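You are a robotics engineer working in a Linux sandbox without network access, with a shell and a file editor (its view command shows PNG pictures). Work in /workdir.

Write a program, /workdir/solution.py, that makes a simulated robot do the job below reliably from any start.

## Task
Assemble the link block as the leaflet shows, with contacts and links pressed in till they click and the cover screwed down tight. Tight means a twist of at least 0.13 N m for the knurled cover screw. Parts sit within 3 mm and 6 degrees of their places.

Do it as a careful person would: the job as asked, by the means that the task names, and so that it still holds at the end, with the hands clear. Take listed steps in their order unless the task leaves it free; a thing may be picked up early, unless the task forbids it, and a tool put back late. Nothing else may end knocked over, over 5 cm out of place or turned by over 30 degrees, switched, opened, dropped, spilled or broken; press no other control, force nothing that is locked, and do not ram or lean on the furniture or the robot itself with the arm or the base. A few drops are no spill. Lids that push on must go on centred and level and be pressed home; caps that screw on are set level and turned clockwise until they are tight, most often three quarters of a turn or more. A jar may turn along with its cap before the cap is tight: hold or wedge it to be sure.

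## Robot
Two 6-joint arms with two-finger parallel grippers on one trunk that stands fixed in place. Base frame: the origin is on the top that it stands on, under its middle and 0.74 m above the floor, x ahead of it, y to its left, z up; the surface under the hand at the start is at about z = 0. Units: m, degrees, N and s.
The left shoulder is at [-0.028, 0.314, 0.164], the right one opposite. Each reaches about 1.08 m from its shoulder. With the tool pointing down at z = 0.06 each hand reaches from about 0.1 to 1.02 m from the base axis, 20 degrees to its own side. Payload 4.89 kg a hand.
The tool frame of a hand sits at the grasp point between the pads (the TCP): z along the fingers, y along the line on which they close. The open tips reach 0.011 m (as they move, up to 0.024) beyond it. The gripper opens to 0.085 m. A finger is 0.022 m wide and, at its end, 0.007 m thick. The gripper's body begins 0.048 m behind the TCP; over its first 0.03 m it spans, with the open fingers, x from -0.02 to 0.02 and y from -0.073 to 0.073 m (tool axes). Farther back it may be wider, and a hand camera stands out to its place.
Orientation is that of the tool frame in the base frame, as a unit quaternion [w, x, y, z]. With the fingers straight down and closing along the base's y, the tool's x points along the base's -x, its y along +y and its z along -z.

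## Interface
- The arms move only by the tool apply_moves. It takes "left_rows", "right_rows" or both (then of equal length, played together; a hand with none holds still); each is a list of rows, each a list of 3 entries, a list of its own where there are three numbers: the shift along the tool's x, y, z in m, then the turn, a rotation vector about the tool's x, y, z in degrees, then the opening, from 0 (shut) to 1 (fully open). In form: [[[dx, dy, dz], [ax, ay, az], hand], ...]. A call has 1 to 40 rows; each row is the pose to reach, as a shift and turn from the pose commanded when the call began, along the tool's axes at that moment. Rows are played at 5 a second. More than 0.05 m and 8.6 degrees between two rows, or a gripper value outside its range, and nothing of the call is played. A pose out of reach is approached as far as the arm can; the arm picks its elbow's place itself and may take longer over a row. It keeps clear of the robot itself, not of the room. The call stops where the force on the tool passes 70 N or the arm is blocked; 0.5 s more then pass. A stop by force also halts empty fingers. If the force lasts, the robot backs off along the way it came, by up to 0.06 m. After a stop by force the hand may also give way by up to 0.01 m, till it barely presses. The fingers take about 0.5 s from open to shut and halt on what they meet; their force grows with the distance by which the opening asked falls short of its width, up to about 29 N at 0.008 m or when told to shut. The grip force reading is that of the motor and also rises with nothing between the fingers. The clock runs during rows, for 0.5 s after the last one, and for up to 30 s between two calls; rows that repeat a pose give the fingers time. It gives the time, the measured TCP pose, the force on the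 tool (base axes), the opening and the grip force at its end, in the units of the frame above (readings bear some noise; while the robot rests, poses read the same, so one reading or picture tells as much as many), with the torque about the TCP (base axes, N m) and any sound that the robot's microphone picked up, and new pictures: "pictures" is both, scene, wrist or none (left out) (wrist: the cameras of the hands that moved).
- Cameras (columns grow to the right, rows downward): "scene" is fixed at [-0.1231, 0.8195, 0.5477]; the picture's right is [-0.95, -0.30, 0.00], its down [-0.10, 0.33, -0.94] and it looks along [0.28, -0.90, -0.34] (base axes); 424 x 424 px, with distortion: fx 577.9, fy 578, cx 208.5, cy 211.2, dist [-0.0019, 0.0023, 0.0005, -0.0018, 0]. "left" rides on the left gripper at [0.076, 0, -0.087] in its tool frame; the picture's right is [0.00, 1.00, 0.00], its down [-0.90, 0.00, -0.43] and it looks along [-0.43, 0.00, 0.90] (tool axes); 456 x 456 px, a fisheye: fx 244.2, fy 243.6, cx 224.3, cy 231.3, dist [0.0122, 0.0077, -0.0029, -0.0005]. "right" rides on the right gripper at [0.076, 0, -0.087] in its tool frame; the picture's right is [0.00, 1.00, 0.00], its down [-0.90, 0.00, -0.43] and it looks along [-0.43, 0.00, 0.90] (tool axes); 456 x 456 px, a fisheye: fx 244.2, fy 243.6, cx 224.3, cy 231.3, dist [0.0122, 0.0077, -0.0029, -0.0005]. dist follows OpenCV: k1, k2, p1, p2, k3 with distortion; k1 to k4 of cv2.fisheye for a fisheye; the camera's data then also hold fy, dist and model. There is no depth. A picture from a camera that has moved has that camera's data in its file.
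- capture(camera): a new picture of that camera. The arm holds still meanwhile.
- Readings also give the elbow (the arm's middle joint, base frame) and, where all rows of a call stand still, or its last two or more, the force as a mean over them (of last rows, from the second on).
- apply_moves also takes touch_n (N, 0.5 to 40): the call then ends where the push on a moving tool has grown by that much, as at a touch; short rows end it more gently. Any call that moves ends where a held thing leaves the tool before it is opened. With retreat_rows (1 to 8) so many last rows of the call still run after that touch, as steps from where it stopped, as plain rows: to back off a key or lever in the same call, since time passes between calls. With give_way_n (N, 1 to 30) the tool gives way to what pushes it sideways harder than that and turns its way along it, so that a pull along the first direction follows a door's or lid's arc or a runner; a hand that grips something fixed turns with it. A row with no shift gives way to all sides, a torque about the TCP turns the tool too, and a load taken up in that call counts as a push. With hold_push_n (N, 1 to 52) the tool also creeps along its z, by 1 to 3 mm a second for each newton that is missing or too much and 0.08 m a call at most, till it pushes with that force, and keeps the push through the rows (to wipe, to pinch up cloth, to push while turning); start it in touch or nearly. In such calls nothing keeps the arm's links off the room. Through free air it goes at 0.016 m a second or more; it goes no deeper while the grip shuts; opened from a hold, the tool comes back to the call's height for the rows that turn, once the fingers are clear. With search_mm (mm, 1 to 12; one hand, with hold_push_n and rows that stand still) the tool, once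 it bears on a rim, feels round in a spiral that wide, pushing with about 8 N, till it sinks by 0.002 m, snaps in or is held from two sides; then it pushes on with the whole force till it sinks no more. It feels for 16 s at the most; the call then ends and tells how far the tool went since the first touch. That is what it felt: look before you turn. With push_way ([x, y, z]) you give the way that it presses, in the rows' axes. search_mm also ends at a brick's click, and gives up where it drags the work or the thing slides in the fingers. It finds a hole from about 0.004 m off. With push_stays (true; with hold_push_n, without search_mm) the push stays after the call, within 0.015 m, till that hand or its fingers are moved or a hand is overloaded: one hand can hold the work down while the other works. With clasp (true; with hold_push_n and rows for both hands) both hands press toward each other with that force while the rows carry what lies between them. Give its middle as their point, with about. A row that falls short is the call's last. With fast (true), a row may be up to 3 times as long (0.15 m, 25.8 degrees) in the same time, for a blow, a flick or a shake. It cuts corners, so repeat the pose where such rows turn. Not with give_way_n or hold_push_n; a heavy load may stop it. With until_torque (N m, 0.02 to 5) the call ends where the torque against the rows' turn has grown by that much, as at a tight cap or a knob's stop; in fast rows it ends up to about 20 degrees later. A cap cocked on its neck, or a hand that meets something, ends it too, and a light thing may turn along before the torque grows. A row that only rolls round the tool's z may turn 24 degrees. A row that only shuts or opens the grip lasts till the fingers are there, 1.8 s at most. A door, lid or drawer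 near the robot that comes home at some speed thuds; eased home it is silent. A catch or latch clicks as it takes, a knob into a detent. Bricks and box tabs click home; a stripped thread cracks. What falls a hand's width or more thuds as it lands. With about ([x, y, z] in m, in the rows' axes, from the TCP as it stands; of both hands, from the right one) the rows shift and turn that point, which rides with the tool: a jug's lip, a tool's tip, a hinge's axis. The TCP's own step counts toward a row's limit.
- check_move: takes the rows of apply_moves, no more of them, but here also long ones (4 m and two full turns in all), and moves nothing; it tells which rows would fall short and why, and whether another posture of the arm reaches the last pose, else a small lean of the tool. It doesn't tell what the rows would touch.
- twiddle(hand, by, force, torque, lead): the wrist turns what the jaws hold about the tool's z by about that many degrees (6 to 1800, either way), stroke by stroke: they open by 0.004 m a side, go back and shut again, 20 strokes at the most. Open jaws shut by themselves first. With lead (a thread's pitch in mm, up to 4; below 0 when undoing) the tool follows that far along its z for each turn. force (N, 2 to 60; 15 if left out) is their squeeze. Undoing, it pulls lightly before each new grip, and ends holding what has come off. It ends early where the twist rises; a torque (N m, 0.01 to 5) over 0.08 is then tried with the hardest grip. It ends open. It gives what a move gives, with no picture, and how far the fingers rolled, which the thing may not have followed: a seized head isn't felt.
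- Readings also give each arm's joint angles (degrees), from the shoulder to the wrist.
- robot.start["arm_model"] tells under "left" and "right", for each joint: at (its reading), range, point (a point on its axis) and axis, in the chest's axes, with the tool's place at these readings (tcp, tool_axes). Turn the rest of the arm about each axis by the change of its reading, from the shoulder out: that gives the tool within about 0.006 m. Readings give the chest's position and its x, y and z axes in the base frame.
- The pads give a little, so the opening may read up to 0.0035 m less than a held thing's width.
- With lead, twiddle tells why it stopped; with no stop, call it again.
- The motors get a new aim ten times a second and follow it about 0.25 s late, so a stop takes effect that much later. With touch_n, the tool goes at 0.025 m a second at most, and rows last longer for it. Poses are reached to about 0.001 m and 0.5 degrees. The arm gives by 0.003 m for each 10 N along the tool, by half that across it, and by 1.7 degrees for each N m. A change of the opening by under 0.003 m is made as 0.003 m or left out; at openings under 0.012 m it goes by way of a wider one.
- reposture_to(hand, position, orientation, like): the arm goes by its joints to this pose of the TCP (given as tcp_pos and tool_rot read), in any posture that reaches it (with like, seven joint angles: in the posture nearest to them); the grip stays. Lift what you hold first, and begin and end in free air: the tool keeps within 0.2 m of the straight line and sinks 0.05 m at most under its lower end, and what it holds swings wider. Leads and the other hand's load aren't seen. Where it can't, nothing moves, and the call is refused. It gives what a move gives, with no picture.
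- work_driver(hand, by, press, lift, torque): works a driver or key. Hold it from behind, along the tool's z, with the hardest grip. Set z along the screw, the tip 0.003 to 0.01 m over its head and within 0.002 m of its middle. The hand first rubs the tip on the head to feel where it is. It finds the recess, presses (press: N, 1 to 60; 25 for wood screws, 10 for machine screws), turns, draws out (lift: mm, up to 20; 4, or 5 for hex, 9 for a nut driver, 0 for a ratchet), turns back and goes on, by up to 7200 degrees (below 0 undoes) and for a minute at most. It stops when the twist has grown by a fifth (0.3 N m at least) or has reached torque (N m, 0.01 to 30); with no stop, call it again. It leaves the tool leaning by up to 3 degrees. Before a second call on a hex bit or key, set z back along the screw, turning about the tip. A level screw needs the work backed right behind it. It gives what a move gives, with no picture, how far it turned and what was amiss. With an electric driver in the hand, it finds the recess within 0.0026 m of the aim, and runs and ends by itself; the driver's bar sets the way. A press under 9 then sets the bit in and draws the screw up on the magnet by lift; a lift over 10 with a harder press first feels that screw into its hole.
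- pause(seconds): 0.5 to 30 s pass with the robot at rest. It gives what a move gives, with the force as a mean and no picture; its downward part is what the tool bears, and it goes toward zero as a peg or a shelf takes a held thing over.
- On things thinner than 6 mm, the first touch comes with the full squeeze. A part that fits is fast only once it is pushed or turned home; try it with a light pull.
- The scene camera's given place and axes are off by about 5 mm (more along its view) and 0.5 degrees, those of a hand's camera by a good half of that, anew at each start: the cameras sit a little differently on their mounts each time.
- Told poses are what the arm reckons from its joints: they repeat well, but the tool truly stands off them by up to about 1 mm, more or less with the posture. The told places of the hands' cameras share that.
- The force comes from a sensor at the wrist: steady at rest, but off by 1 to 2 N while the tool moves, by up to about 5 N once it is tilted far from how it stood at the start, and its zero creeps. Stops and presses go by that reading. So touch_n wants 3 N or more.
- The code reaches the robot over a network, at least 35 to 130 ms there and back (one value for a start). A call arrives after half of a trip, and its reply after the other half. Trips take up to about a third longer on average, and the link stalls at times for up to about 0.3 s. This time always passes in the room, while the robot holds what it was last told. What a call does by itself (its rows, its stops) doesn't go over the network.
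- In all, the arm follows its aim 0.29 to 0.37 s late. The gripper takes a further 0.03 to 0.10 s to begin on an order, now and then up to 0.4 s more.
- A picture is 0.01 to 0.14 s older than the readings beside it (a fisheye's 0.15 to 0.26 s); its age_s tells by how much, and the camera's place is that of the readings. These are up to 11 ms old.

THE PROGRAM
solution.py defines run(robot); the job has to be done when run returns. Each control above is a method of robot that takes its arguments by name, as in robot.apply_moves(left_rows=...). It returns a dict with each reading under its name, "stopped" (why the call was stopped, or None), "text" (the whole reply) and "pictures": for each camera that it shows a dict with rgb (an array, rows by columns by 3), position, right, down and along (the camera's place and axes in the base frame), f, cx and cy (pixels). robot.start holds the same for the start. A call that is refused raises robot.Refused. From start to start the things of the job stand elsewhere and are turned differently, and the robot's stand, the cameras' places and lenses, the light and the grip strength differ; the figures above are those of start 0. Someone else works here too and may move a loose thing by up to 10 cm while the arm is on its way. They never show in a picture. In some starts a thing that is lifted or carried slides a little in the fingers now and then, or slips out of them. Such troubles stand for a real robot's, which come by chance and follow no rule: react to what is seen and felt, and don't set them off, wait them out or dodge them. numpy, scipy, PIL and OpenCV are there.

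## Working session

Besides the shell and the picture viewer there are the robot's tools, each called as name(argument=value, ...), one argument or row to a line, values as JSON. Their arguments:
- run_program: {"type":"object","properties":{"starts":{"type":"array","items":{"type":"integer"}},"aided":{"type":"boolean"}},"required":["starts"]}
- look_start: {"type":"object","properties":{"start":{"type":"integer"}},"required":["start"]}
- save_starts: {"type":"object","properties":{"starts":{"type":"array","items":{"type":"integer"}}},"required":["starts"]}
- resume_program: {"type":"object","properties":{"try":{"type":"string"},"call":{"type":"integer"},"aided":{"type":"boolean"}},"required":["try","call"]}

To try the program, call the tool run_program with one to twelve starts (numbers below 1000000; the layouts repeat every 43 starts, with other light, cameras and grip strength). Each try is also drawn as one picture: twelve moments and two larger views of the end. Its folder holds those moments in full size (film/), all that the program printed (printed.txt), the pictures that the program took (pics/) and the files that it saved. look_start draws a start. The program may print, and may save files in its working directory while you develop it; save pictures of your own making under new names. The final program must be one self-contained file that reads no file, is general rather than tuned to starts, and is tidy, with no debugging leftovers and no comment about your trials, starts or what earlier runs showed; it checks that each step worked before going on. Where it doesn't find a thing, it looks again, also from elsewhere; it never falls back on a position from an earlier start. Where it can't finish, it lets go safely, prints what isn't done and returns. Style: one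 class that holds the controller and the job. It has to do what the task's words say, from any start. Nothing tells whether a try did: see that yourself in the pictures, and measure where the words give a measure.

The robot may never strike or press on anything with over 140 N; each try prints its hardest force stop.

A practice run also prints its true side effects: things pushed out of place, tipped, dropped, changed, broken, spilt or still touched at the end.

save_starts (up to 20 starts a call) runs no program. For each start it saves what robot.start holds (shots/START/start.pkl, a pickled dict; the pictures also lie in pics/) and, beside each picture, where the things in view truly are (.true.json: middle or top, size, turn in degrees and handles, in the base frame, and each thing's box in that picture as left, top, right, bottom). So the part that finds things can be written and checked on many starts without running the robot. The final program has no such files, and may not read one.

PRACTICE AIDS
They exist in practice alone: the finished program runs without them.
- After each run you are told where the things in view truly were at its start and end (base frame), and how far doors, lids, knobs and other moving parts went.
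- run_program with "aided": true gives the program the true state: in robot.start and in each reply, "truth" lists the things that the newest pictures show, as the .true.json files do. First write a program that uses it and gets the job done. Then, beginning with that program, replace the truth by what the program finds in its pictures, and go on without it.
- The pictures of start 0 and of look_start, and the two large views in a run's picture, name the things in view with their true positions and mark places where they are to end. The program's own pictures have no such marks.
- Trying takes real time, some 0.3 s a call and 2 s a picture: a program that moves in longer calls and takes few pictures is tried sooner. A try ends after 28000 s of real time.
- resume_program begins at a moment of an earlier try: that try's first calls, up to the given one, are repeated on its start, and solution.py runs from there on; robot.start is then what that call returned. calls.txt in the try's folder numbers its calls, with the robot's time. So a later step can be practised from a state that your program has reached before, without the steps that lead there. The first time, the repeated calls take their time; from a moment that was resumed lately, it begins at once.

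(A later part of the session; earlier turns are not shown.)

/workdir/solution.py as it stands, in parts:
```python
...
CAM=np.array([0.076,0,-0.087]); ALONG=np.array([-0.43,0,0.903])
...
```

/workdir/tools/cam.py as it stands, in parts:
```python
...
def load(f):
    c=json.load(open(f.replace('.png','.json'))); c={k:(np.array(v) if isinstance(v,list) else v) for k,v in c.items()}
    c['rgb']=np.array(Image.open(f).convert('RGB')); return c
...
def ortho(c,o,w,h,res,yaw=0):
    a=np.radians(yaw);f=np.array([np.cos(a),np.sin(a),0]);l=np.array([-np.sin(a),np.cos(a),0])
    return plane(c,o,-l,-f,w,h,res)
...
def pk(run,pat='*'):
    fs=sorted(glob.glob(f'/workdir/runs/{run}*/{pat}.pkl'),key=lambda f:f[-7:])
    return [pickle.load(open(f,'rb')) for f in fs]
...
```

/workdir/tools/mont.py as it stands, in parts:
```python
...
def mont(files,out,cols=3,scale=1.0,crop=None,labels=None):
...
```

```bash
cd /workdir; cat > tools/head2.py <<'EOF'
import numpy as np, pickle, cv2, re
from scipy.spatial.transform import Rotation as Rot
DOWN=np.diag([-1.,1,-1]); TIP=0.0238; CAM=np.array([0.076,0,-0.087])
def q2R(q): return Rot.from_quat([q[1],q[2],q[3],q[0]]).as_matrix()
def Rz(a): return Rot.from_euler('z',a,degrees=True).as_matrix()
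def Ry(a): return Rot.from_euler('y',a,degrees=True).as_matrix()
def att(yaw,lean): return Rz(yaw)@DOWN@Ry(-lean)
class J:
    def __init__(s,robot):
        s.r=robot; s.last=robot.start; s.n=0; s.cmd={}; s.o={}; s.known={}
        for h in('left','right'):
            R=q2R(s.last[h+'_tool_rot']); y=np.degrees(np.arctan2(-R[0,1],R[1,1])); y=(y+225)%360-225
            l=np.degrees(np.arcsin(R[2,0]))
            s.cmd[h]=np.r_[np.array(s.last[h+'_tcp_pos'])+R[:,2]*TIP,y,-l]; s.o[h]=min(1,robot.start[h+'_opening']/0.085)
        s.note(s.last)
    def note(s,r):
        s.last=r
    def rows(s,h,g,o,step=0.045):
        c=s.cmd[h]; R0=att(*c[3:]); p0=c[:3]-R0[:,2]*TIP
        n=int(max(1,np.ceil(np.linalg.norm(g[:3]-c[:3])/step),np.ceil(np.linalg.norm(g[3:]-c[3:])/8)))
        out=[]
        for i in range(1,n+1):
            q=c+(g-c)*i/n; R=att(*q[3:])
            out.append([list(R0.T@(q[:3]-R[:,2]*TIP-p0)),list(Rot.from_matrix(R0.T@R).as_rotvec(degrees=True)),o])
        return out
    def tip(s,h='left'): return np.array(s.last[h+'_tcp_pos'])+q2R(s.last[h+'_tool_rot'])[:,2]*TIP
    def keep(s,r,tag):
        for c,p in r.get('pictures',{}).items():
            s.n+=1
            pickle.dump({'pic':p,'r':{k:v for k,v in r.items() if k!='pictures'}},open(f'{tag}_{c}_{s.n:03d}.pkl','wb'))
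    def go(s,p,yaw=None,lean=None,o=None,step=0.045,tag=None,hold=1,h='left',**k):
        c=s.cmd[h]; g=np.r_[p,c[3] if yaw is None else yaw,c[4] if lean is None else lean]
        if abs(g[3]-c[3])>170: s.go((c[:3]+g[:3])/2,(c[3]+g[3])/2,(c[4]+g[4])/2,o,hold=0,h=h); c=s.cmd[h]
        if o is None: o=s.o[h]
        s.o[h]=o
        rows=s.rows(h,g,o,step); rows+=[rows[-1]]*hold
        if tag: k['pictures']='wrist'
        r=s.r.apply_moves(**{h+'_rows':rows},**k); s.cmd[h]=g; s.note(r)
        if r['stopped'] or 'hold_push_n' in k:
            d=g[:3]-c[:3]
            s.cmd[h][:3]=c[:3]+d*((s.tip(h)-c[:3])@d)/(d@d) if 'as was asked' in (r['stopped'] or '') else s.tip(h)
        extra=[l for l in r['text'].split('\n') if not l.startswith(('left_','right_','chest','time_s','right joints','left joints','pictures','hardest','stops so'))]
        print('go',h[0],tag or '',np.round(g[:3],4),np.round(g[3:]),'err',np.round((s.tip(h)-g[:3])*1e3,1),'F',r[h+'_force'],'o',r[h+'_opening'],str(extra or '').replace('the force on the tool changed by as much as was asked','TOUCH').split('; the commanded')[0])
        if tag: s.keep(r,tag)
        return r
    def ok(s,p,yaw,lean,o=0.45):
        g=np.r_[p,yaw,lean]; rows=s.rows('left',g,o,0.15)
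        rows=rows[::-1][::3][::-1]
        t=s.r.check_move(left_rows=rows)['text']
        return 'every' in t
    def over(s,p,z,yaw,lean=0,tag='v',back=0.0):
        R=att(yaw,lean); d=R@(CAM-[0,0,TIP]); d[:2]*=1-back/np.hypot(*d[:2])
        return s.go([p[0]-d[0],p[1]-d[1],z],yaw,lean,tag=tag,hold=2)
    def things(s,n): return [t for t in s.last['truth'] if n in t['name'] and t['centre'][1]<0.07]
    def park(s):
        s.go([0.38,0.06,0.25],0,0,o=0.3,hold=0)
        s.go([0.3,-0.27,0.38],0,0,o=0.1,h='right',hold=0)
        s.go([0.3,-0.2,0.64],h='right',hold=0)
        s.go([0.13,-0.07,0.62],h='right',hold=0)
def show(j,names):
    for t in j.last.get('truth',[]):
        if any(n in t['name'] for n in names): print('   ',t['name'],t['centre'],t['yaw'],t['tilt'],t['foot_top_z'])
EOF
cat tools/head2.py - > solution.py <<'EOF'
def run(robot):
    j=J(robot); j.park()
    j.go([0.36,-0.2,0.23],0,0,tag='over',hold=2)
    T=j.last['truth']; g=lambda n:[t for t in T if n in t['name'] and t['centre'][1]<0.07]
    b=g('base')[0]; B=b['centre']; by=b['yaw']+90
    j.over(B,0.11,by,0,'base',0.03)
    j.over(B,0.11,by-90,0,'base',0.02)
    j.over(B,0.11,by-180,0,'base',0.03)
    j.over(B,0.14,by-180,25,'base',0.12)
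    j.over(B,0.11,by-90,20,'base',0.1)
    j.over(B,0.11,by,-20,'base',0.0)
    c=g('amber')[0]
    j.over(c['centre'],0.10,c['yaw']+90,0,'cover',0.03)
    j.go(c['centre'][:2]+[0.075],o=0.4,tag='coverpre',hold=2)
    C=g('fork'); P=np.array([t['centre'] for t in C]); m=P.mean(0)
    j.go(c['centre'][:2]+[0.11],hold=0)
    j.over(m,0.10,-90,0,'ctray',0.02)
    for t in C:
        j.over(t['centre'],0.07,-90,0,'ctop')
    for t in C[:3]:
        j.go(t['centre'][:2]+[0.065],t['yaw'],0,o=0.3,tag='cpre',hold=2)
    j.go([0.3,-0.15,0.14],0,0,hold=0)
    L=g('red blade')[0]; a=L['yaw']+90; m=np.array(L['centre'])+Rz(a)@[0.052,0,0]
    j.over([max(m[0],0.27),m[1]],0.13,90+a,0,'ltray',0.02)
    j.go([0.3,-0.38,0.14],a-90,20,hold=0)
    for n,z in(('blade',0.08),('screw',0.08)):
        for t in g(n):
            p=[max(t['centre'][0],0.225),t['centre'][1],z]
            if j.ok(p,a-90,22): j.go(p,a-90,22,o=0.45,tag=n+'pre',hold=2)
            else: print('cannot',n,p)
    for t in g('barrier'):
        p=t['centre'][:2]+[0.085]
        for l in(0,12,24):
            if j.ok(p,a,l): j.go(p,a,l,o=0.17,tag='barpre',hold=2); break
        else: print('cannot bar',p)
EOF
```

```text
(no output)
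```

run_program(
  starts=[1,3,7,12,18,23],
  aided=true,
)

```text
start 1: the program ran to its end; ended at 76 s after 42 calls; force stops 0; side effects: none; picture: runs/017_start1/film.png
truly, at the start (base frame, m): blue contact base middle [0.344, -0.241, 0.036], turned -96.0 degrees; white phase barrier middle [0.281, -0.377, 0.027], turned -82.0 degrees; white phase barrier middle [0.287, -0.418, 0.027], turned -82.0 degrees; amber clear cover middle [0.208, -0.236, 0.032], turned -75.0 degrees; heavy fork contact middle [0.284, 0.025, 0.024], turned -81.0 degrees; heavy fork contact middle [0.252, -0.033, 0.024], turned -140.0 degrees; heavy fork contact middle [0.336, -0.003, 0.024], turned -108.0 degrees; heavy fork contact middle [0.305, -0.062, 0.024], turned -90.0 degrees; heavy fork contact middle [0.389, -0.032, 0.024], turned -97.0 degrees; heavy fork contact middle [0.358, -0.09, 0.024], turned -77.0 degrees; red blade link middle [0.187, -0.436, 0.023], turned -82.0 degrees; yellow blade link middle [0.193, -0.482, 0.023], turned -82.0 degrees; blue blade link middle [0.18, -0.391, 0.023], turned -82.0 degrees; knurled cover screw middle [0.268, -0.47, 0.018], turned 48.0 degrees; knurled cover screw middle [0.321, -0.462, 0.018], turned 68.0 degrees; green kit board middle [0.321, -0.032, 0.008], turned -118.0 degrees
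truly, at the end (base frame, m): blue contact base middle [0.344, -0.241, 0.036], turned -96.0 degrees; white phase barrier middle [0.281, -0.377, 0.027], turned -82.0 degrees; white phase barrier middle [0.287, -0.418, 0.027], turned -82.0 degrees; amber clear cover middle [0.208, -0.236, 0.032], turned -75.0 degrees; heavy fork contact middle [0.284, 0.025, 0.024], turned -81.0 degrees; heavy fork contact middle [0.252, -0.033, 0.024], turned -140.0 degrees; heavy fork contact middle [0.336, -0.003, 0.024], turned -108.0 degrees; heavy fork contact middle [0.305, -0.062, 0.024], turned -90.0 degrees; heavy fork contact middle [0.389, -0.032, 0.024], turned -97.0 degrees; heavy fork contact middle [0.358, -0.09, 0.024], turned -77.0 degrees; red blade link middle [0.187, -0.436, 0.023], turned -82.0 degrees; yellow blade link middle [0.193, -0.482, 0.023], turned -82.0 degrees; blue blade link middle [0.18, -0.391, 0.023], turned -82.0 degrees; knurled cover screw middle [0.268, -0.47, 0.018], turned 48.0 degrees; knurled cover screw middle [0.321, -0.462, 0.018], turned 68.0 degrees; green kit board middle [0.24, -0.429, 0.008], turned -82.0 degrees
-0.4] o 0.0257 
go l base [ 0.343  -0.2503  0.11  ] [-96.  20.] err [ 0.1  0.3 -0.1] F [-1.9, 0.0, -0.6] o 0.0257 
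go l base [ 0.3773 -0.2445  0.11  ] [ -6. -20.] err [ 0.3  0.1 -0. ] F [-0.1, 0.9, 0.2] o 0.0257 
go l cover [ 0.2524 -0.2241  0.1   ] [15.  0.] err [ 0.2  0.6 -0.2] F [0.4, 0.3, 0.2] o 0.0257 
go l coverpre [ 0.208 -0.236  0.075] [15.  0.] err [-0.3 -0.2 -0.4] F [-0.3, 0.5, 0.3] o 0.0337 
go l  [ 0.208 -0.236  0.11 ] [15.  0.] err [-0.2  0.1  0.1] F [0.5, 0.2, -0.3] o 0.0337 
go l ctray [ 0.3207 -0.0885  0.1   ] [-90.   0.] err [-0.2 -0.  -0.2] F [0.0, -0.1, 0.8] o 0.0337 
go l ctop [ 0.284 -0.051  0.07 ] [-90.   0.] err [0.4 0.2 0. ] F [0.1, -0.1, 0.7] o 0.0337 
go l ctop [ 0.252 -0.109  0.07 ] [-90.   0.] err [-0.3 -0.1  0.2] F [0.2, 0.1, 0.1] o 0.0337 
go l ctop [ 0.336 -0.079  0.07 ] [-90.   0.] err [ 0.2 -0.3  0. ] F [-0.4, -0.3, 0.7] o 0.0337 
go l ctop [ 0.305 -0.138  0.07 ] [-90.   0.] err [-0.4 -0.  -0.3] F [0.3, -0.1, 0.2] o 0.0337 
go l ctop [ 0.389 -0.108  0.07 ] [-90.   0.] err [ 0.2 -0.5 -0.1] F [0.3, 0.4, -0.2] o 0.0337 
go l ctop [ 0.358 -0.166  0.07 ] [-90.   0.] err [-0.5  0.3 -0.1] F [0.0, 0.0, 0.1] o 0.0337 
go l cpre [0.284 0.025 0.065] [-81.   0.] err [ 0.2  0.2 -0.7] F [-1.0, -0.4, 0.1] o 0.0257 
go l cpre [ 0.252 -0.033  0.065] [-140.    0.] err [ 0.2  0.2 -0.1] F [0.3, 0.4, -0.5] o 0.0257 
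go l cpre [ 0.336 -0.003  0.065] [-108.    0.] err [-0.1  0.3 -0.2] F [-0.3, -0.1, 0.8] o 0.0257 
go l  [ 0.3  -0.15  0.14] [0. 0.] err [-0.2  0.5 -0.2] F [0.5, 0.0, 0.2] o 0.0257 
go l ltray [ 0.2622 -0.3733  0.13  ] [98.  0.] err [-0.3  0.4 -0.3] F [0.8, 0.2, -0.4] o 0.0257 
go l  [ 0.2811 -0.3767  0.135 ] [ 8. 10.] err [-0.3  0.1 -0.1] F [-0.1, -0.4, 0.2] o 0.0257 
go l  [ 0.3  -0.38  0.14] [-82.  20.] err [-0.5 -0.4  0.2] F [-1.4, -0.5, -0.2] o 0.0257 
go l bladepre [ 0.225 -0.436  0.08 ] [-82.  22.] err [-0.9  0.2 -0.1] F [-0.8, -1.1, -0.1] o 0.0388 
go l bladepre [ 0.225 -0.482  0.08 ] [-82.  22.] err [-0.7  0.2 -0.1] F [-1.4, 0.2, 0.0] o 0.0388 
go l bladepre [ 0.225 -0.391  0.08 ] [-82.  22.] err [-0.1 -0.3 -0.3] F [-1.3, -0.7, -0.3] o 0.0388 
go l screwpre [ 0.268 -0.47   0.08 ] [-82.  22.] err [-1.   0.1 -0.1] F [-1.2, -0.8, -0.9] o 0.0388 
go l screwpre [ 0.321 -0.462  0.08 ] [-82.  22.] err [-0.6  0.   0. ] F [-1.0, -0.9, -0.4] o 0.0388 
go l barpre [ 0.281 -0.377  0.085] [8. 0.] err [-0.2  0.3  0. ] F [0.2, 0.4, -0.2] o 0.0148 
go l barpre [ 0.287 -0.418  0.085] [8. 0.] err [-0.2 -0.1 -0.5] F [-0.6, 0.6, 0.2] o 0.0148

start 3: the program ran to its end; ended at 75 s after 43 calls; force stops 0; side effects: none; picture: runs/017_start3/film.png
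truly, at the start (base frame, m): blue contact base middle [0.338, -0.234, 0.036], turned -93.0 degrees; white phase barrier middle [0.372, -0.4, 0.027], turned -98.0 degrees; white phase barrier middle [0.366, -0.441, 0.027], turned -98.0 degrees; amber clear cover middle [0.207, -0.256, 0.032], turned -107.0 degrees; heavy fork contact middle [0.237, 0.016, 0.024], turned -37.0 degrees; heavy fork contact middle [0.254, -0.048, 0.024], turned -96.0 degrees; heavy fork contact middle [0.294, 0.032, 0.024], turned -64.0 degrees; heavy fork contact middle [0.312, -0.032, 0.024], turned -47.0 degrees; heavy fork contact middle [0.352, 0.048, 0.024], turned -53.0 degrees; heavy fork contact middle [0.37, -0.015, 0.024], turned -33.0 degrees; red blade link middle [0.265, -0.431, 0.023], turned -98.0 degrees; yellow blade link middle [0.258, -0.477, 0.023], turned -98.0 degrees; blue blade link middle [0.271, -0.386, 0.023], turned -98.0 degrees; knurled cover screw middle [0.334, -0.485, 0.018], turned 32.0 degrees; knurled cover screw middle [0.388, -0.493, 0.018], turned 53.0 degrees; green kit board middle [0.318, -0.439, 0.008], turned -98.0 degrees
truly, at the end (base frame, m): blue contact base middle [0.338, -0.234, 0.036], turned -93.0 degrees; white phase barrier middle [0.372, -0.4, 0.027], turned -98.0 degrees; white phase barrier middle [0.366, -0.441, 0.027], turned -98.0 degrees; amber clear cover middle [0.207, -0.256, 0.032], turned -107.0 degrees; red blade link middle [0.265, -0.431, 0.023], turned -98.0 degrees; yellow blade link middle [0.258, -0.477, 0.023], turned -98.0 degrees; blue blade link middle [0.271, -0.386, 0.023], turned -98.0 degrees; knurled cover screw middle [0.334, -0.485, 0.018], turned 32.0 degrees; knurled cover screw middle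 [0.388, -0.493, 0.018], turned 53.0 degrees; green kit board middle [0.318, -0.439, 0.008], turned -98.0 degrees; green kit board middle [0.207, -0.256, 0.011], turned -107.0 degrees; link block leaflet middle [0.577, -0.176, 0.133], turned -90.0 degrees
.1] o 0.0252 
go l base [ 0.3375 -0.2433  0.11  ] [-93.  20.] err [-0.2 -1.2  0.7] F [-0.3, 0.9, 0.2] o 0.0252 
go l base [ 0.3715 -0.2358  0.11  ] [ -3. -20.] err [-0.1 -0.4  0.9] F [-1.0, 0.7, 0.2] o 0.0252 
go l cover [ 0.251  -0.2694  0.1   ] [-17.   0.] err [-0.3 -0.6  1. ] F [0.5, 0.5, -0.1] o 0.0252 
go l coverpre [ 0.207 -0.256  0.075] [-17.   0.] err [-0.1 -0.5  0.3] F [0.1, 0.0, -0.1] o 0.0339 
go l  [ 0.207 -0.256  0.11 ] [-17.   0.] err [-0.4 -0.2  0.1] F [-0.2, 0.1, -0.1] o 0.0339 
go l ctray [ 0.3032 -0.0558  0.1   ] [-90.   0.] err [ 0.1 -0.5  0.2] F [-0.2, -0.2, -0.3] o 0.0339 
go l ctop [ 0.237 -0.06   0.07 ] [-90.   0.] err [ 0.1 -0.7  0.4] F [0.0, 0.6, 0.3] o 0.0339 
go l ctop [ 0.254 -0.124  0.07 ] [-90.   0.] err [-0.2 -1.2  0. ] F [-0.4, 0.4, -0.4] o 0.0339 
go l ctop [ 0.294 -0.044  0.07 ] [-90.   0.] err [ 0.2 -0.9  0.4] F [-0.2, -0.4, -0.2] o 0.0339 
go l ctop [ 0.312 -0.108  0.07 ] [-90.   0.] err [-0.2 -0.9  0.8] F [0.1, 0.5, -0.1] o 0.0339 
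go l ctop [ 0.352 -0.028  0.07 ] [-90.   0.] err [ 0.  -0.7 -0.1] F [-0.4, -0.3, -0.6] o 0.0339 
go l ctop [ 0.37  -0.091  0.07 ] [-90.   0.] err [-0.2 -0.9  0.3] F [-0.1, 0.4, 0.0] o 0.0339 
go l cpre [0.237 0.016 0.065] [-37.   0.] err [-0.4 -0.6 -0.5] F [0.4, 0.3, 0.1] o 0.0252 
go l cpre [ 0.254 -0.048  0.065] [-96.   0.] err [-0.4 -1.1  0. ] F [-0.2, 0.6, 0.1] o 0.0252 
go l cpre [0.294 0.032 0.065] [-64.   0.] err [-0.4 -0.6 -0.1] F [-0.6, 0.1, 0.0] o 0.0252 
go l  [ 0.3  -0.15  0.14] [0. 0.] err [-0.4 -0.3  0.3] F [-0.5, 0.1, 0.1] o 0.0252 
go l ltray [ 0.3243 -0.3828  0.13  ] [82.  0.] err [-0.3 -0.9  0.8] F [0.0, 0.8, -0.2] o 0.0252 
go l  [ 0.3121 -0.3814  0.135 ] [-8. 10.] err [-0.6 -0.1  1.1] F [0.4, -0.1, 0.2] o 0.0252 
go l  [ 0.3  -0.38  0.14] [-98.  20.] err [-0.6 -0.8  1.3] F [-0.5, 0.4, 0.2] o 0.0252 
go l bladepre [ 0.265 -0.431  0.08 ] [-98.  22.] err [-0.6 -0.3  0.7] F [-0.1, 0.5, 0.4] o 0.0381 
go l bladepre [ 0.258 -0.477  0.08 ] [-98.  22.] err [-0.9 -0.7  0.8] F [0.0, 0.9, 0.1] o 0.0381 
go l bladepre [ 0.271 -0.386  0.08 ] [-98.  22.] err [-1.  -0.9  0.4] F [-0.5, -0.2, 0.2] o 0.0381 
go l screwpre [ 0.334 -0.485  0.08 ] [-98.  22.] err [-0.4 -0.8  0.8] F [-0.3, 0.4, 0.1] o 0.0381 
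go l screwpre [ 0.388 -0.493  0.08 ] [-98.  22.] err [-0.8 -0.4  1. ] F [-0.7, 0.6, 0.1] o 0.0381 
go l barpre [ 0.372 -0.4    0.085] [-8.  0.] err [ 0.1 -0.9  0.9] F [-0.2, 0.1, -0.1] o 0.0141 
go l barpre [ 0.366 -0.441  0.085] [-8. 12.] err [-1.2 -0.9  1.5] F [0.5, 0.1, -0.1] o 0.0141

start 7: the program ran to its end; ended at 75 s after 42 calls; force stops 0; side effects: none; picture: runs/017_start7/film.png
truly, at the start (base frame, m): blue contact base middle [0.361, -0.238, 0.036], turned -100.0 degrees; white phase barrier middle [0.341, -0.383, 0.027], turned -93.0 degrees; white phase barrier middle [0.339, -0.425, 0.027], turned -93.0 degrees; amber clear cover middle [0.247, -0.223, 0.032], turned -92.0 degrees; heavy fork contact middle [0.261, -0.021, 0.024], turned -32.0 degrees; heavy fork contact middle [0.284, -0.083, 0.024], turned -90.0 degrees; heavy fork contact middle [0.317, 0.0, 0.024], turned -59.0 degrees; heavy fork contact middle [0.34, -0.061, 0.024], turned -41.0 degrees; heavy fork contact middle [0.373, 0.022, 0.024], turned -48.0 degrees; heavy fork contact middle [0.396, -0.04, 0.024], turned -28.0 degrees; red blade link middle [0.237, -0.424, 0.023], turned -93.0 degrees; yellow blade link middle [0.234, -0.47, 0.023], turned -93.0 degrees; blue blade link middle [0.239, -0.378, 0.023], turned -93.0 degrees; knurled cover screw middle [0.31, -0.472, 0.018], turned 37.0 degrees; knurled cover screw middle [0.364, -0.474, 0.018], turned 58.0 degrees; green kit board middle [0.291, -0.426, 0.008], turned -93.0 degrees
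truly, at the end (base frame, m): blue contact base middle [0.361, -0.238, 0.036], turned -100.0 degrees; white phase barrier middle [0.341, -0.383, 0.027], turned -93.0 degrees; white phase barrier middle [0.339, -0.425, 0.027], turned -93.0 degrees; amber clear cover middle [0.247, -0.223, 0.032], turned -92.0 degrees; heavy fork contact middle [0.284, -0.083, 0.024], turned -90.0 degrees; heavy fork contact middle [0.34, -0.061, 0.024], turned -41.0 degrees; heavy fork contact middle [0.396, -0.04, 0.024], turned -28.0 degrees; red blade link middle [0.237, -0.424, 0.023], turned -93.0 degrees; yellow blade link middle [0.234, -0.47, 0.023], turned -93.0 degrees; blue blade link middle [0.239, -0.378, 0.023], turned -93.0 degrees; knurled cover screw middle [0.31, -0.472, 0.018], turned 37.0 degrees; knurled cover screw middle [0.364, -0.474, 0.018], turned 58.0 degrees; green kit board middle [0.291, -0.426, 0.008], turned -93.0 degrees; green kit board middle [0.247, -0.223, 0.011], turned -92.0 degrees; link block leaflet middle [0.598, -0.288, 0.133], turned -85.0 degrees; green kit board middle [0.329, -0.031, 0.008], turned -69.0 degrees
F [1.5, 2.7, -0.6] o 0.0252 
go l base [ 0.3594 -0.2472  0.11  ] [-100.   20.] err [ 0.  -0.5 -0.2] F [0.0, 0.5, 0.3] o 0.0252 
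go l base [ 0.394  -0.2438  0.11  ] [-10. -20.] err [-0.3  0.  -0.3] F [1.7, 1.3, -0.5] o 0.0252 
go l cover [ 0.293  -0.2246  0.1   ] [-2.  0.] err [-0.2  0.2  0.3] F [1.1, 0.2, -0.2] o 0.0252 
go l coverpre [ 0.247 -0.223  0.075] [-2.  0.] err [-0.3  0.2  0.3] F [0.9, -0.3, 0.2] o 0.0344 
go l  [ 0.247 -0.223  0.11 ] [-2.  0.] err [-0.2 -0.   0.4] F [0.4, -0.1, 0.1] o 0.0344 
go l ctray [ 0.3285 -0.0865  0.1   ] [-90.   0.] err [-0.6 -0.4  0.1] F [0.3, -0.1, 0.3] o 0.0344 
go l ctop [ 0.261 -0.097  0.07 ] [-90.   0.] err [-0.2 -0.   0.2] F [0.3, 0.3, 0.3] o 0.0344 
go l ctop [ 0.284 -0.159  0.07 ] [-90.   0.] err [-0.  -0.2  0.3] F [0.5, 0.2, 0.0] o 0.0344 
go l ctop [ 0.317 -0.076  0.07 ] [-90.   0.] err [-0.6 -0.   0.1] F [0.6, 0.8, 0.2] o 0.0344 
go l ctop [ 0.34  -0.137  0.07 ] [-90.   0.] err [ 0.1 -0.3 -0.2] F [0.4, 0.0, -0.1] o 0.0344 
go l ctop [ 0.373 -0.054  0.07 ] [-90.   0.] err [ 0.2 -0.  -0.2] F [0.2, 0.2, 0.6] o 0.0344 
go l ctop [ 0.396 -0.116  0.07 ] [-90.   0.] err [-0.5 -0.2 -0.2] F [0.3, 0.6, 0.2] o 0.0344 
go l cpre [ 0.261 -0.021  0.065] [-32.   0.] err [-0.3  0.1  0.1] F [1.2, -0.1, 0.5] o 0.0252 
go l cpre [ 0.284 -0.083  0.065] [-90.   0.] err [-0.2  0.3  0.2] F [0.1, 0.5, 0.1] o 0.0252 
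go l cpre [0.317 0.    0.065] [-59.   0.] err [-0.2 -0.1  0. ] F [0.7, 0.0, 0.5] o 0.0252 
go l  [ 0.3  -0.15  0.14] [0. 0.] err [-0.3 -0.  -0.2] F [0.5, 0.2, -0.2] o 0.0252 
go l ltray [ 0.2919 -0.3708  0.13  ] [87.  0.] err [-0.5 -0.1 -0.4] F [-0.1, 0.7, 0.3] o 0.0252 
go l  [ 0.2959 -0.3754  0.135 ] [-3. 10.] err [-0.7  0.2 -0.6] F [-0.3, -0.6, -0.3] o 0.0252 
go l  [ 0.3  -0.38  0.14] [-93.  20.] err [ 0.2 -0.2 -0.4] F [-1.4, 0.8, 0.0] o 0.0252 
go l bladepre [ 0.237 -0.424  0.08 ] [-93.  22.] err [-0.1 -0.1 -0.4] F [-0.5, 0.8, 0.5] o 0.0384 
go l bladepre [ 0.234 -0.47   0.08 ] [-93.  22.] err [-0.2 -0.  -0.7] F [-0.4, 1.2, 0.0] o 0.0384 
go l bladepre [ 0.239 -0.378  0.08 ] [-93.  22.] err [-0.7  0.1 -0.5] F [-0.7, 0.3, 0.6] o 0.0384 
go l screwpre [ 0.31  -0.472  0.08 ] [-93.  22.] err [-0.4 -0.3 -0.8] F [-0.2, 0.4, 0.5] o 0.0384 
go l screwpre [ 0.364 -0.474  0.08 ] [-93.  22.] err [-0.5 -0.3 -0.2] F [-0.8, 0.2, 0.3] o 0.0384 
go l barpre [ 0.341 -0.383  0.085] [-3.  0.] err [-0.4  0.4  0.1] F [0.2, -0.3, 0.1] o 0.0144 
go l barpre [ 0.339 -0.425  0.085] [-3.  0.] err [-0.1 -0.2  0. ] F [0.6, 0.6, 0.4] o 0.0144

start 12: the program ran to its end; ended at 79 s after 43 calls; force stops 0; side effects: none; picture: runs/017_start12/film.png
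truly, at the start (base frame, m): blue contact base middle [0.387, -0.245, 0.036], turned -85.0 degrees; white phase barrier middle [0.377, -0.395, 0.027], turned -94.0 degrees; white phase barrier middle [0.375, -0.437, 0.027], turned -94.0 degrees; amber clear cover middle [0.22, -0.239, 0.032], turned -91.0 degrees; heavy fork contact middle [0.129, -0.016, 0.024], turned -60.0 degrees; heavy fork contact middle [0.122, -0.081, 0.024], turned -118.0 degrees; heavy fork contact middle [0.189, -0.023, 0.024], turned -86.0 degrees; heavy fork contact middle [0.181, -0.088, 0.024], turned -69.0 degrees; heavy fork contact middle [0.249, -0.03, 0.024], turned -75.0 degrees; heavy fork contact middle [0.241, -0.095, 0.024], turned -55.0 degrees; red blade link middle [0.273, -0.435, 0.023], turned -94.0 degrees; yellow blade link middle [0.27, -0.481, 0.023], turned -94.0 degrees; blue blade link middle [0.275, -0.389, 0.023], turned -94.0 degrees; knurled cover screw middle [0.346, -0.483, 0.018], turned 36.0 degrees; knurled cover screw middle [0.399, -0.487, 0.018], turned 57.0 degrees; link block leaflet middle [0.597, -0.189, 0.133], turned -85.0 degrees
truly, at the end (base frame, m): blue contact base middle [0.387, -0.245, 0.036], turned -85.0 degrees; white phase barrier middle [0.377, -0.395, 0.027], turned -94.0 degrees; white phase barrier middle [0.375, -0.437, 0.027], turned -94.0 degrees; amber clear cover middle [0.22, -0.239, 0.032], turned -91.0 degrees; heavy fork contact middle [0.129, -0.016, 0.024], turned -60.0 degrees; heavy fork contact middle [0.122, -0.081, 0.024], turned -118.0 degrees; heavy fork contact middle [0.189, -0.023, 0.024], turned -86.0 degrees; heavy fork contact middle [0.181, -0.088, 0.024], turned -69.0 degrees; heavy fork contact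 middle [0.249, -0.03, 0.024], turned -75.0 degrees; heavy fork contact middle [0.241, -0.095, 0.024], turned -55.0 degrees; red blade link middle [0.273, -0.435, 0.023], turned -94.0 degrees; yellow blade link middle [0.27, -0.481, 0.023], turned -94.0 degrees; blue blade link middle [0.275, -0.389, 0.023], turned -94.0 degrees; knurled cover screw middle [0.346, -0.483, 0.018], turned 36.0 degrees; knurled cover screw middle [0.399, -0.487, 0.018], turned 57.0 degrees; green kit board middle [0.326, -0.438, 0.008], turned -94.0 degrees
.0255 
go l base [ 0.3878 -0.2543  0.11  ] [-85.  20.] err [-0.3 -0.3  1. ] F [-0.2, 0.4, -0.3] o 0.0255 
go l base [ 0.4204 -0.2421  0.11  ] [  5. -20.] err [-0.  -0.5  0.5] F [0.2, -0.6, 0.8] o 0.0255 
go l cover [ 0.266  -0.2398  0.1   ] [-1.  0.] err [-0.5 -0.4 -0.3] F [-0.3, -0.3, 0.7] o 0.0255 
go l coverpre [ 0.22  -0.239  0.075] [-1.  0.] err [-0.1 -0.3  0.5] F [0.0, -0.3, 0.3] o 0.0336 
go l  [ 0.22  -0.239  0.11 ] [-1.  0.] err [-0.1  0.1 -0.4] F [-0.2, -0.7, -0.5] o 0.034 
go l ctray [ 0.1852 -0.1115  0.1   ] [-90.   0.] err [ 0.   0.  -0.3] F [-0.4, -0.4, 0.1] o 0.0336 
go l ctop [ 0.129 -0.092  0.07 ] [-90.   0.] err [0.2 0.  0.1] F [-0.1, -0.6, 0.0] o 0.0336 
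go l ctop [ 0.122 -0.157  0.07 ] [-90.   0.] err [0.  0.7 0.1] F [-0.2, 0.0, -0.1] o 0.0336 
go l ctop [ 0.189 -0.099  0.07 ] [-90.   0.] err [-0.1 -0.2  0.1] F [-0.7, -0.4, -0.1] o 0.0336 
go l ctop [ 0.181 -0.164  0.07 ] [-90.   0.] err [-0.5 -0.2 -0.3] F [0.0, 0.4, 0.1] o 0.0336 
go l ctop [ 0.249 -0.106  0.07 ] [-90.   0.] err [ 0.1 -0.4 -0.4] F [-0.3, -0.4, 0.0] o 0.0336 
go l ctop [ 0.241 -0.171  0.07 ] [-90.   0.] err [ 0.4 -0.2 -0.3] F [0.1, 0.2, 0.1] o 0.0336 
go l cpre [ 0.129 -0.016  0.065] [-60.   0.] err [ 0.3 -0.2 -0.8] F [-0.2, -1.0, 0.0] o 0.0255 
go l cpre [ 0.122 -0.081  0.065] [-118.    0.] err [-0.3 -0.1 -0.5] F [-0.3, -0.3, 0.1] o 0.0255 
go l cpre [ 0.189 -0.023  0.065] [-86.   0.] err [ 0.1 -0.  -0.4] F [-0.3, -0.3, 0.3] o 0.0255 
go l  [ 0.3  -0.15  0.14] [0. 0.] err [-0.1 -0.1  0. ] F [-0.5, -0.5, -0.1] o 0.0255 
go l ltray [ 0.3288 -0.3828  0.13  ] [86.  0.] err [-0.4 -0.7  0.4] F [-0.6, 0.0, -0.1] o 0.0255 
go l  [ 0.3144 -0.3814  0.135 ] [-4. 10.] err [-0.6 -0.1  0.8] F [-0.3, 0.2, 0.4] o 0.026 
go l  [ 0.3  -0.38  0.14] [-94.  20.] err [-0.5 -0.6  0.9] F [-0.3, -0.4, -0.5] o 0.0255 
go l bladepre [ 0.273 -0.435  0.08 ] [-94.  22.] err [-0.4 -0.2  0.2] F [-0.7, 0.1, -0.1] o 0.0389 
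go l bladepre [ 0.27  -0.481  0.08 ] [-94.  22.] err [-1.3  0.2  0.9] F [0.1, 0.5, -0.4] o 0.0389 
go l bladepre [ 0.275 -0.389  0.08 ] [-94.  22.] err [-0.5 -0.6  0.8] F [-0.2, 0.0, -0.4] o 0.0389 
go l screwpre [ 0.346 -0.483  0.08 ] [-94.  22.] err [-0.7 -0.2 -0.1] F [-0.1, 0.1, -0.6] o 0.0389 
go l screwpre [ 0.399 -0.487  0.08 ] [-94.  22.] err [-1.  -0.4  0.5] F [-0.7, 0.1, -0.3] o 0.0389 
go l barpre [ 0.377 -0.395  0.085] [-4.  0.] err [-0.5 -0.7  0.9] F [0.0, -0.2, 0.2] o 0.0147 
go l barpre [ 0.375 -0.437  0.085] [-4. 12.] err [-0.6 -0.3  0.6] F [-0.3, 0.4, 0.2] o 0.0147

start 18: the program ran to its end; ended at 77 s after 43 calls; force stops 0; side effects: none; picture: runs/017_start18/film.png
truly, at the start (base frame, m): blue contact base middle [0.361, -0.214, 0.036], turned -87.0 degrees; white phase barrier middle [0.346, -0.401, 0.027], turned -87.0 degrees; white phase barrier middle [0.348, -0.443, 0.027], turned -87.0 degrees; amber clear cover middle [0.227, -0.197, 0.032], turned -106.0 degrees; heavy fork contact middle [0.17, 0.016, 0.024], turned -53.0 degrees; heavy fork contact middle [0.17, -0.05, 0.024], turned -111.0 degrees; heavy fork contact middle [0.23, 0.016, 0.024], turned -80.0 degrees; heavy fork contact middle [0.23, -0.05, 0.024], turned -62.0 degrees; heavy fork contact middle [0.29, 0.016, 0.024], turned -69.0 degrees; heavy fork contact middle [0.29, -0.05, 0.024], turned -49.0 degrees; red blade link middle [0.246, -0.452, 0.023], turned -87.0 degrees; yellow blade link middle [0.248, -0.498, 0.023], turned -87.0 degrees; blue blade link middle [0.244, -0.406, 0.023], turned -87.0 degrees; knurled cover screw middle [0.324, -0.492, 0.018], turned 43.0 degrees; knurled cover screw middle [0.378, -0.489, 0.018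], turned 63.0 degrees; green kit board middle [0.3, -0.449, 0.008], turned -87.0 degrees
truly, at the end (base frame, m): blue contact base middle [0.361, -0.214, 0.036], turned -87.0 degrees; white phase barrier middle [0.346, -0.401, 0.027], turned -87.0 degrees; white phase barrier middle [0.348, -0.443, 0.027], turned -87.0 degrees; amber clear cover middle [0.227, -0.197, 0.032], turned -106.0 degrees; heavy fork contact middle [0.17, 0.016, 0.024], turned -53.0 degrees; heavy fork contact middle [0.17, -0.05, 0.024], turned -111.0 degrees; heavy fork contact middle [0.23, 0.016, 0.024], turned -80.0 degrees; heavy fork contact middle [0.23, -0.05, 0.024], turned -62.0 degrees; heavy fork contact middle [0.29, 0.016, 0.024], turned -69.0 degrees; heavy fork contact middle [0.29, -0.05, 0.024], turned -49.0 degrees; red blade link middle [0.246, -0.452, 0.023], turned -87.0 degrees; yellow blade link middle [0.248, -0.498, 0.023], turned -87.0 degrees; blue blade link middle [0.244, -0.406, 0.023], turned -87.0 degrees; knurled cover screw middle [0.324, -0.492, 0.018], turned 43.0 degrees; knurled cover screw middle [0.378, -0.489, 0.018], turned 63.0 degrees; green kit board middle [0.3, -0.449, 0.008], turned -87.0 degrees
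-0.1  0.6] F [-0.2, 0.3, -0.1] o 0.0256 
go l base [ 0.3615 -0.2233  0.11  ] [-87.  20.] err [-0.2 -0.6  0.9] F [0.3, 0.2, 0.9] o 0.0256 
go l base [ 0.3945 -0.2122  0.11  ] [  3. -20.] err [ 0.  -0.5  0.6] F [-0.1, 0.2, -0.2] o 0.0256 
go l cover [ 0.2712 -0.2097  0.1   ] [-16.   0.] err [ 0.2 -0.1  1. ] F [0.3, 0.1, 0.2] o 0.0256 
go l coverpre [ 0.227 -0.197  0.075] [-16.   0.] err [ 0.1 -0.1  0.3] F [0.2, 0.3, 0.2] o 0.0344 
go l  [ 0.227 -0.197  0.11 ] [-16.   0.] err [ 0.3 -0.4  0.8] F [0.1, 0.1, -0.2] o 0.0344 
go l ctray [ 0.23  -0.073  0.1  ] [-90.   0.] err [ 0.3 -0.4  0.3] F [-0.4, -0.2, 0.2] o 0.0344 
go l ctop [ 0.17 -0.06  0.07] [-90.   0.] err [ 0.4  0.  -0.1] F [0.2, 0.2, 0.1] o 0.0344 
go l ctop [ 0.17  -0.126  0.07 ] [-90.   0.] err [-0.3 -0.4  0.3] F [-0.1, 0.4, -0.1] o 0.0344 
go l ctop [ 0.23 -0.06  0.07] [-90.   0.] err [-0.  -0.6  0.1] F [-0.3, -0.3, -0.2] o 0.0344 
go l ctop [ 0.23  -0.126  0.07 ] [-90.   0.] err [-0.  -0.3  0.3] F [-0.1, 0.5, 0.2] o 0.0344 
go l ctop [ 0.29 -0.06  0.07] [-90.   0.] err [ 0.5 -0.7  0.2] F [-0.4, 0.2, 0.0] o 0.0344 
go l ctop [ 0.29  -0.126  0.07 ] [-90.   0.] err [-0.2 -0.1  0.2] F [0.0, 0.6, 0.4] o 0.0344 
go l cpre [0.17  0.016 0.065] [-53.   0.] err [ 0.3 -0.4 -0.2] F [0.2, -0.1, 0.1] o 0.0256 
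go l cpre [ 0.17  -0.05   0.065] [-111.    0.] err [-0.5 -0.4  0.1] F [-0.1, 0.6, 0.3] o 0.0256 
go l cpre [0.23  0.016 0.065] [-80.   0.] err [0.1 0.  0.3] F [-0.2, 0.2, -0.1] o 0.0256 
go l  [ 0.3  -0.15  0.14] [0. 0.] err [-0.1 -0.6  0.4] F [0.2, 0.1, 0.3] o 0.0256 
go l ltray [ 0.295  -0.3934  0.13  ] [93.  0.] err [-0.5  0.2  0.4] F [-0.1, 0.5, -0.4] o 0.0256 
go l  [ 0.2975 -0.3867  0.135 ] [ 3. 10.] err [-0.1 -0.7  0.9] F [-0.3, 0.6, 0.0] o 0.0256 
go l  [ 0.3  -0.38  0.14] [-87.  20.] err [ 0.1 -0.2  1.1] F [0.2, 0.1, 0.2] o 0.0256 
go l bladepre [ 0.246 -0.452  0.08 ] [-87.  22.] err [-0.2 -0.7  0.8] F [0.6, 0.8, 1.0] o 0.0384 
go l bladepre [ 0.248 -0.498  0.08 ] [-87.  22.] err [-0.2  0.3  1.1] F [0.4, 0.5, 0.6] o 0.0384 
go l bladepre [ 0.244 -0.406  0.08 ] [-87.  22.] err [ 0.2 -0.3  0.9] F [0.2, 0.0, 0.7] o 0.0384 
go l screwpre [ 0.324 -0.492  0.08 ] [-87.  22.] err [-0.5 -0.1  1.1] F [0.5, 0.5, 0.6] o 0.0384 
go l screwpre [ 0.378 -0.489  0.08 ] [-87.  22.] err [ 0.2 -0.5  0.9] F [0.2, 0.2, 0.8] o 0.0384 
go l barpre [ 0.346 -0.401  0.085] [3. 0.] err [-0.6 -0.3  0.9] F [-0.1, 0.2, 0.1] o 0.0144 
go l barpre [ 0.348 -0.443  0.085] [ 3. 12.] err [ 0.1 -0.3  0.8] F [-0.5, 0.5, 0.0] o 0.0144

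start 23: the program ran to its end; ended at 77 s after 42 calls; force stops 0; side effects: none; picture: runs/017_start23/film.png
truly, at the start (base frame, m): blue contact base middle [0.335, -0.242, 0.036], turned -90.0 degrees; white phase barrier middle [0.334, -0.395, 0.027], turned -86.0 degrees; white phase barrier middle [0.337, -0.437, 0.027], turned -86.0 degrees; amber clear cover middle [0.208, -0.249, 0.032], turned -67.0 degrees; heavy fork contact middle [0.179, -0.019, 0.024], turned -28.0 degrees; heavy fork contact middle [0.207, -0.079, 0.024], turned -86.0 degrees; heavy fork contact middle [0.233, 0.007, 0.024], turned -55.0 degrees; heavy fork contact middle [0.261, -0.053, 0.024], turned -37.0 degrees; heavy fork contact middle [0.287, 0.032, 0.024], turned -43.0 degrees; heavy fork contact middle [0.315, -0.028, 0.024], turned -23.0 degrees; red blade link middle [0.235, -0.448, 0.023], turned -86.0 degrees; yellow blade link middle [0.239, -0.494, 0.023], turned -86.0 degrees; blue blade link middle [0.232, -0.402, 0.023], turned -86.0 degrees; knurled cover screw middle [0.314, -0.486, 0.018], turned 44.0 degrees; knurled cover screw middle [0.368, -0.483, 0.018], turned 65.0 degrees; link block leaflet middle [0.573, -0.268, 0.133], turned -95.0 degrees
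truly, at the end (base frame, m): blue contact base middle [0.335, -0.242, 0.036], turned -90.0 degrees; white phase barrier middle [0.334, -0.395, 0.027], turned -86.0 degrees; white phase barrier middle [0.337, -0.437, 0.027], turned -86.0 degrees; amber clear cover middle [0.208, -0.249, 0.032], turned -67.0 degrees; heavy fork contact middle [0.179, -0.019, 0.024], turned -28.0 degrees; heavy fork contact middle [0.207, -0.079, 0.024], turned -86.0 degrees; heavy fork contact middle [0.233, 0.007, 0.024], turned -55.0 degrees; heavy fork contact middle [0.261, -0.053, 0.024], turned -37.0 degrees; heavy fork contact middle [0.287, 0.032, 0.024], turned -43.0 degrees; heavy fork contact middle [0.315, -0.028, 0.024], turned -23.0 degrees; red blade link middle [0.235, -0.448, 0.023], turned -86.0 degrees; yellow blade link middle [0.239, -0.494, 0.023], turned -86.0 degrees; blue blade link middle [0.232, -0.402, 0.023], turned -86.0 degrees; knurled cover screw middle [0.314, -0.486, 0.018], turned 44.0 degrees; knurled cover screw middle [0.368, -0.483, 0.018], turned 65.0 degrees; green kit board middle [0.289, -0.444, 0.008], turned -86.0 degrees
2 -0.5  0.3] F [-1.6, 0.6, 0.4] o 0.0261 
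go l base [ 0.335  -0.2513  0.11  ] [-90.  20.] err [-0.  -0.3 -0. ] F [-1.3, 1.3, 1.1] o 0.0261 
go l base [ 0.3685 -0.242   0.11  ] [  0. -20.] err [0.3 0.1 0. ] F [-1.0, 0.1, 0.8] o 0.0261 
go l cover [ 0.2503 -0.231   0.1   ] [23.  0.] err [-0.3 -0.4  0.1] F [0.6, 0.5, 0.2] o 0.0261 
go l coverpre [ 0.208 -0.249  0.075] [23.  0.] err [-0.3 -0.4  0.1] F [0.1, 0.5, -0.2] o 0.0339 
go l  [ 0.208 -0.249  0.11 ] [23.  0.] err [-0.3 -0.5  0.4] F [0.0, 0.5, -0.2] o 0.0339 
go l ctray [ 0.247  -0.0793  0.1   ] [-90.   0.] err [ 0.4 -0.5  0.1] F [0.0, -0.1, -1.0] o 0.0339 
go l ctop [ 0.179 -0.095  0.07 ] [-90.   0.] err [ 0.1 -0.4  0.1] F [0.7, 0.2, 0.1] o 0.0339 
go l ctop [ 0.207 -0.155  0.07 ] [-90.   0.] err [-0.  -0.7  0. ] F [0.4, 1.5, 0.7] o 0.0339 
go l ctop [ 0.233 -0.069  0.07 ] [-90.   0.] err [-0.7 -0.1 -0.1] F [0.3, 0.2, -1.1] o 0.0339 
go l ctop [ 0.261 -0.129  0.07 ] [-90.   0.] err [-0.4 -0.4 -0.1] F [1.0, 0.7, 0.0] o 0.0339 
go l ctop [ 0.287 -0.044  0.07 ] [-90.   0.] err [-0.1 -0.1 -0.3] F [0.0, 1.1, -0.3] o 0.0339 
go l ctop [ 0.315 -0.104  0.07 ] [-90.   0.] err [ 0.4 -0.2 -0.1] F [-0.5, 0.6, -0.2] o 0.0339 
go l cpre [ 0.179 -0.019  0.065] [-28.   0.] err [ 0.1  0.1 -0.6] F [0.4, 0.0, -0.5] o 0.0261 
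go l cpre [ 0.207 -0.079  0.065] [-86.   0.] err [-0.2 -0.1 -0.1] F [0.3, 0.7, -0.6] o 0.0261 
go l cpre [0.233 0.007 0.065] [-55.   0.] err [0.2 0.1 0.1] F [0.9, -0.2, -0.4] o 0.0261 
go l  [ 0.3  -0.15  0.14] [0. 0.] err [-0.1  0.1 -0.3] F [0.4, 0.8, 0.3] o 0.0261 
go l ltray [ 0.283  -0.3885  0.13  ] [94.  0.] err [ 0.   0.2 -0.2] F [-0.1, 0.1, 0.5] o 0.0261 
go l  [ 0.2915 -0.3843  0.135 ] [ 4. 10.] err [0.1 0.  0.1] F [1.5, -0.6, -0.7] o 0.0261 
go l  [ 0.3  -0.38  0.14] [-86.  20.] err [ 0.5 -0.3  0.8] F [-1.6, 0.7, 0.4] o 0.0261 
go l bladepre [ 0.235 -0.448  0.08 ] [-86.  22.] err [-0.3 -0.3 -0. ] F [-0.7, 2.1, 1.4] o 0.0381 
go l bladepre [ 0.239 -0.494  0.08 ] [-86.  22.] err [-0.3  0.3 -0. ] F [-1.0, 2.0, 0.6] o 0.0381 
go l bladepre [ 0.232 -0.402  0.08 ] [-86.  22.] err [-0.1  0.3  0. ] F [-1.3, 1.6, 1.2] o 0.0381 
go l screwpre [ 0.314 -0.486  0.08 ] [-86.  22.] err [ 0.4  0.1 -0.2] F [-1.4, 1.5, 0.6] o 0.0381 
go l screwpre [ 0.368 -0.483  0.08 ] [-86.  22.] err [0.  0.2 0.1] F [-0.6, 1.1, 1.4] o 0.0381 
go l barpre [ 0.334 -0.395  0.085] [4. 0.] err [-0.3 -0.2  0.3] F [0.0, 0.7, -0.4] o 0.0141 
go l barpre [ 0.337 -0.437  0.085] [4. 0.] err [-0.3  0.   0. ] F [0.5, 0.6, 0.0] o 0.0141
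```

```bash
cd /workdir; ls runs
```

```text
002_start1
004_start0
005_start0
006_start0
007_start0
008_start0
009_start0
010_start0
011_start1
012_start0
013_start0
014_start0
015_start0
016_start0
017_start1
017_start12
017_start18
017_start23
017_start3
017_start7
```

```bash
cd /workdir; python3 - <<'EOF'
import sys; sys.path.insert(0,'tools')
from cam import *; from mont import mont
ims=[];
for s in (1,3,7,12,18,23):
    c=pk(f'017_start{s}/','over*')[0]['pic'] if 0 else pickle.load(open(glob.glob(f'runs/017_start{s}/over*')[0],'rb'))['pic']
    ims.append(ortho(c,[0.3,-0.2,0.016],0.75,0.45,0.0012))
mont(ims,'v/a.png',2,1.0)
print({k:(v if k!='rgb' else v.shape) for k,v in c.items()})
EOF
```

```text
{'position': array([ 0.2845, -0.2005,  0.3404]), 'right': array([-4.0e-04,  1.0e+00, -1.7e-03]), 'down': array([0.9032, 0.0011, 0.4291]), 'along': array([ 0.4291, -0.0014, -0.9032]), 'f': 244.2, 'cx': 224.3, 'cy': 231.3, 'fy': 243.6, 'dist': array([ 0.0122,  0.0077, -0.0029, -0.0005]), 'model': 'fisheye', 'age_s': 0.209, 'rgb': (456, 456, 3)}
```

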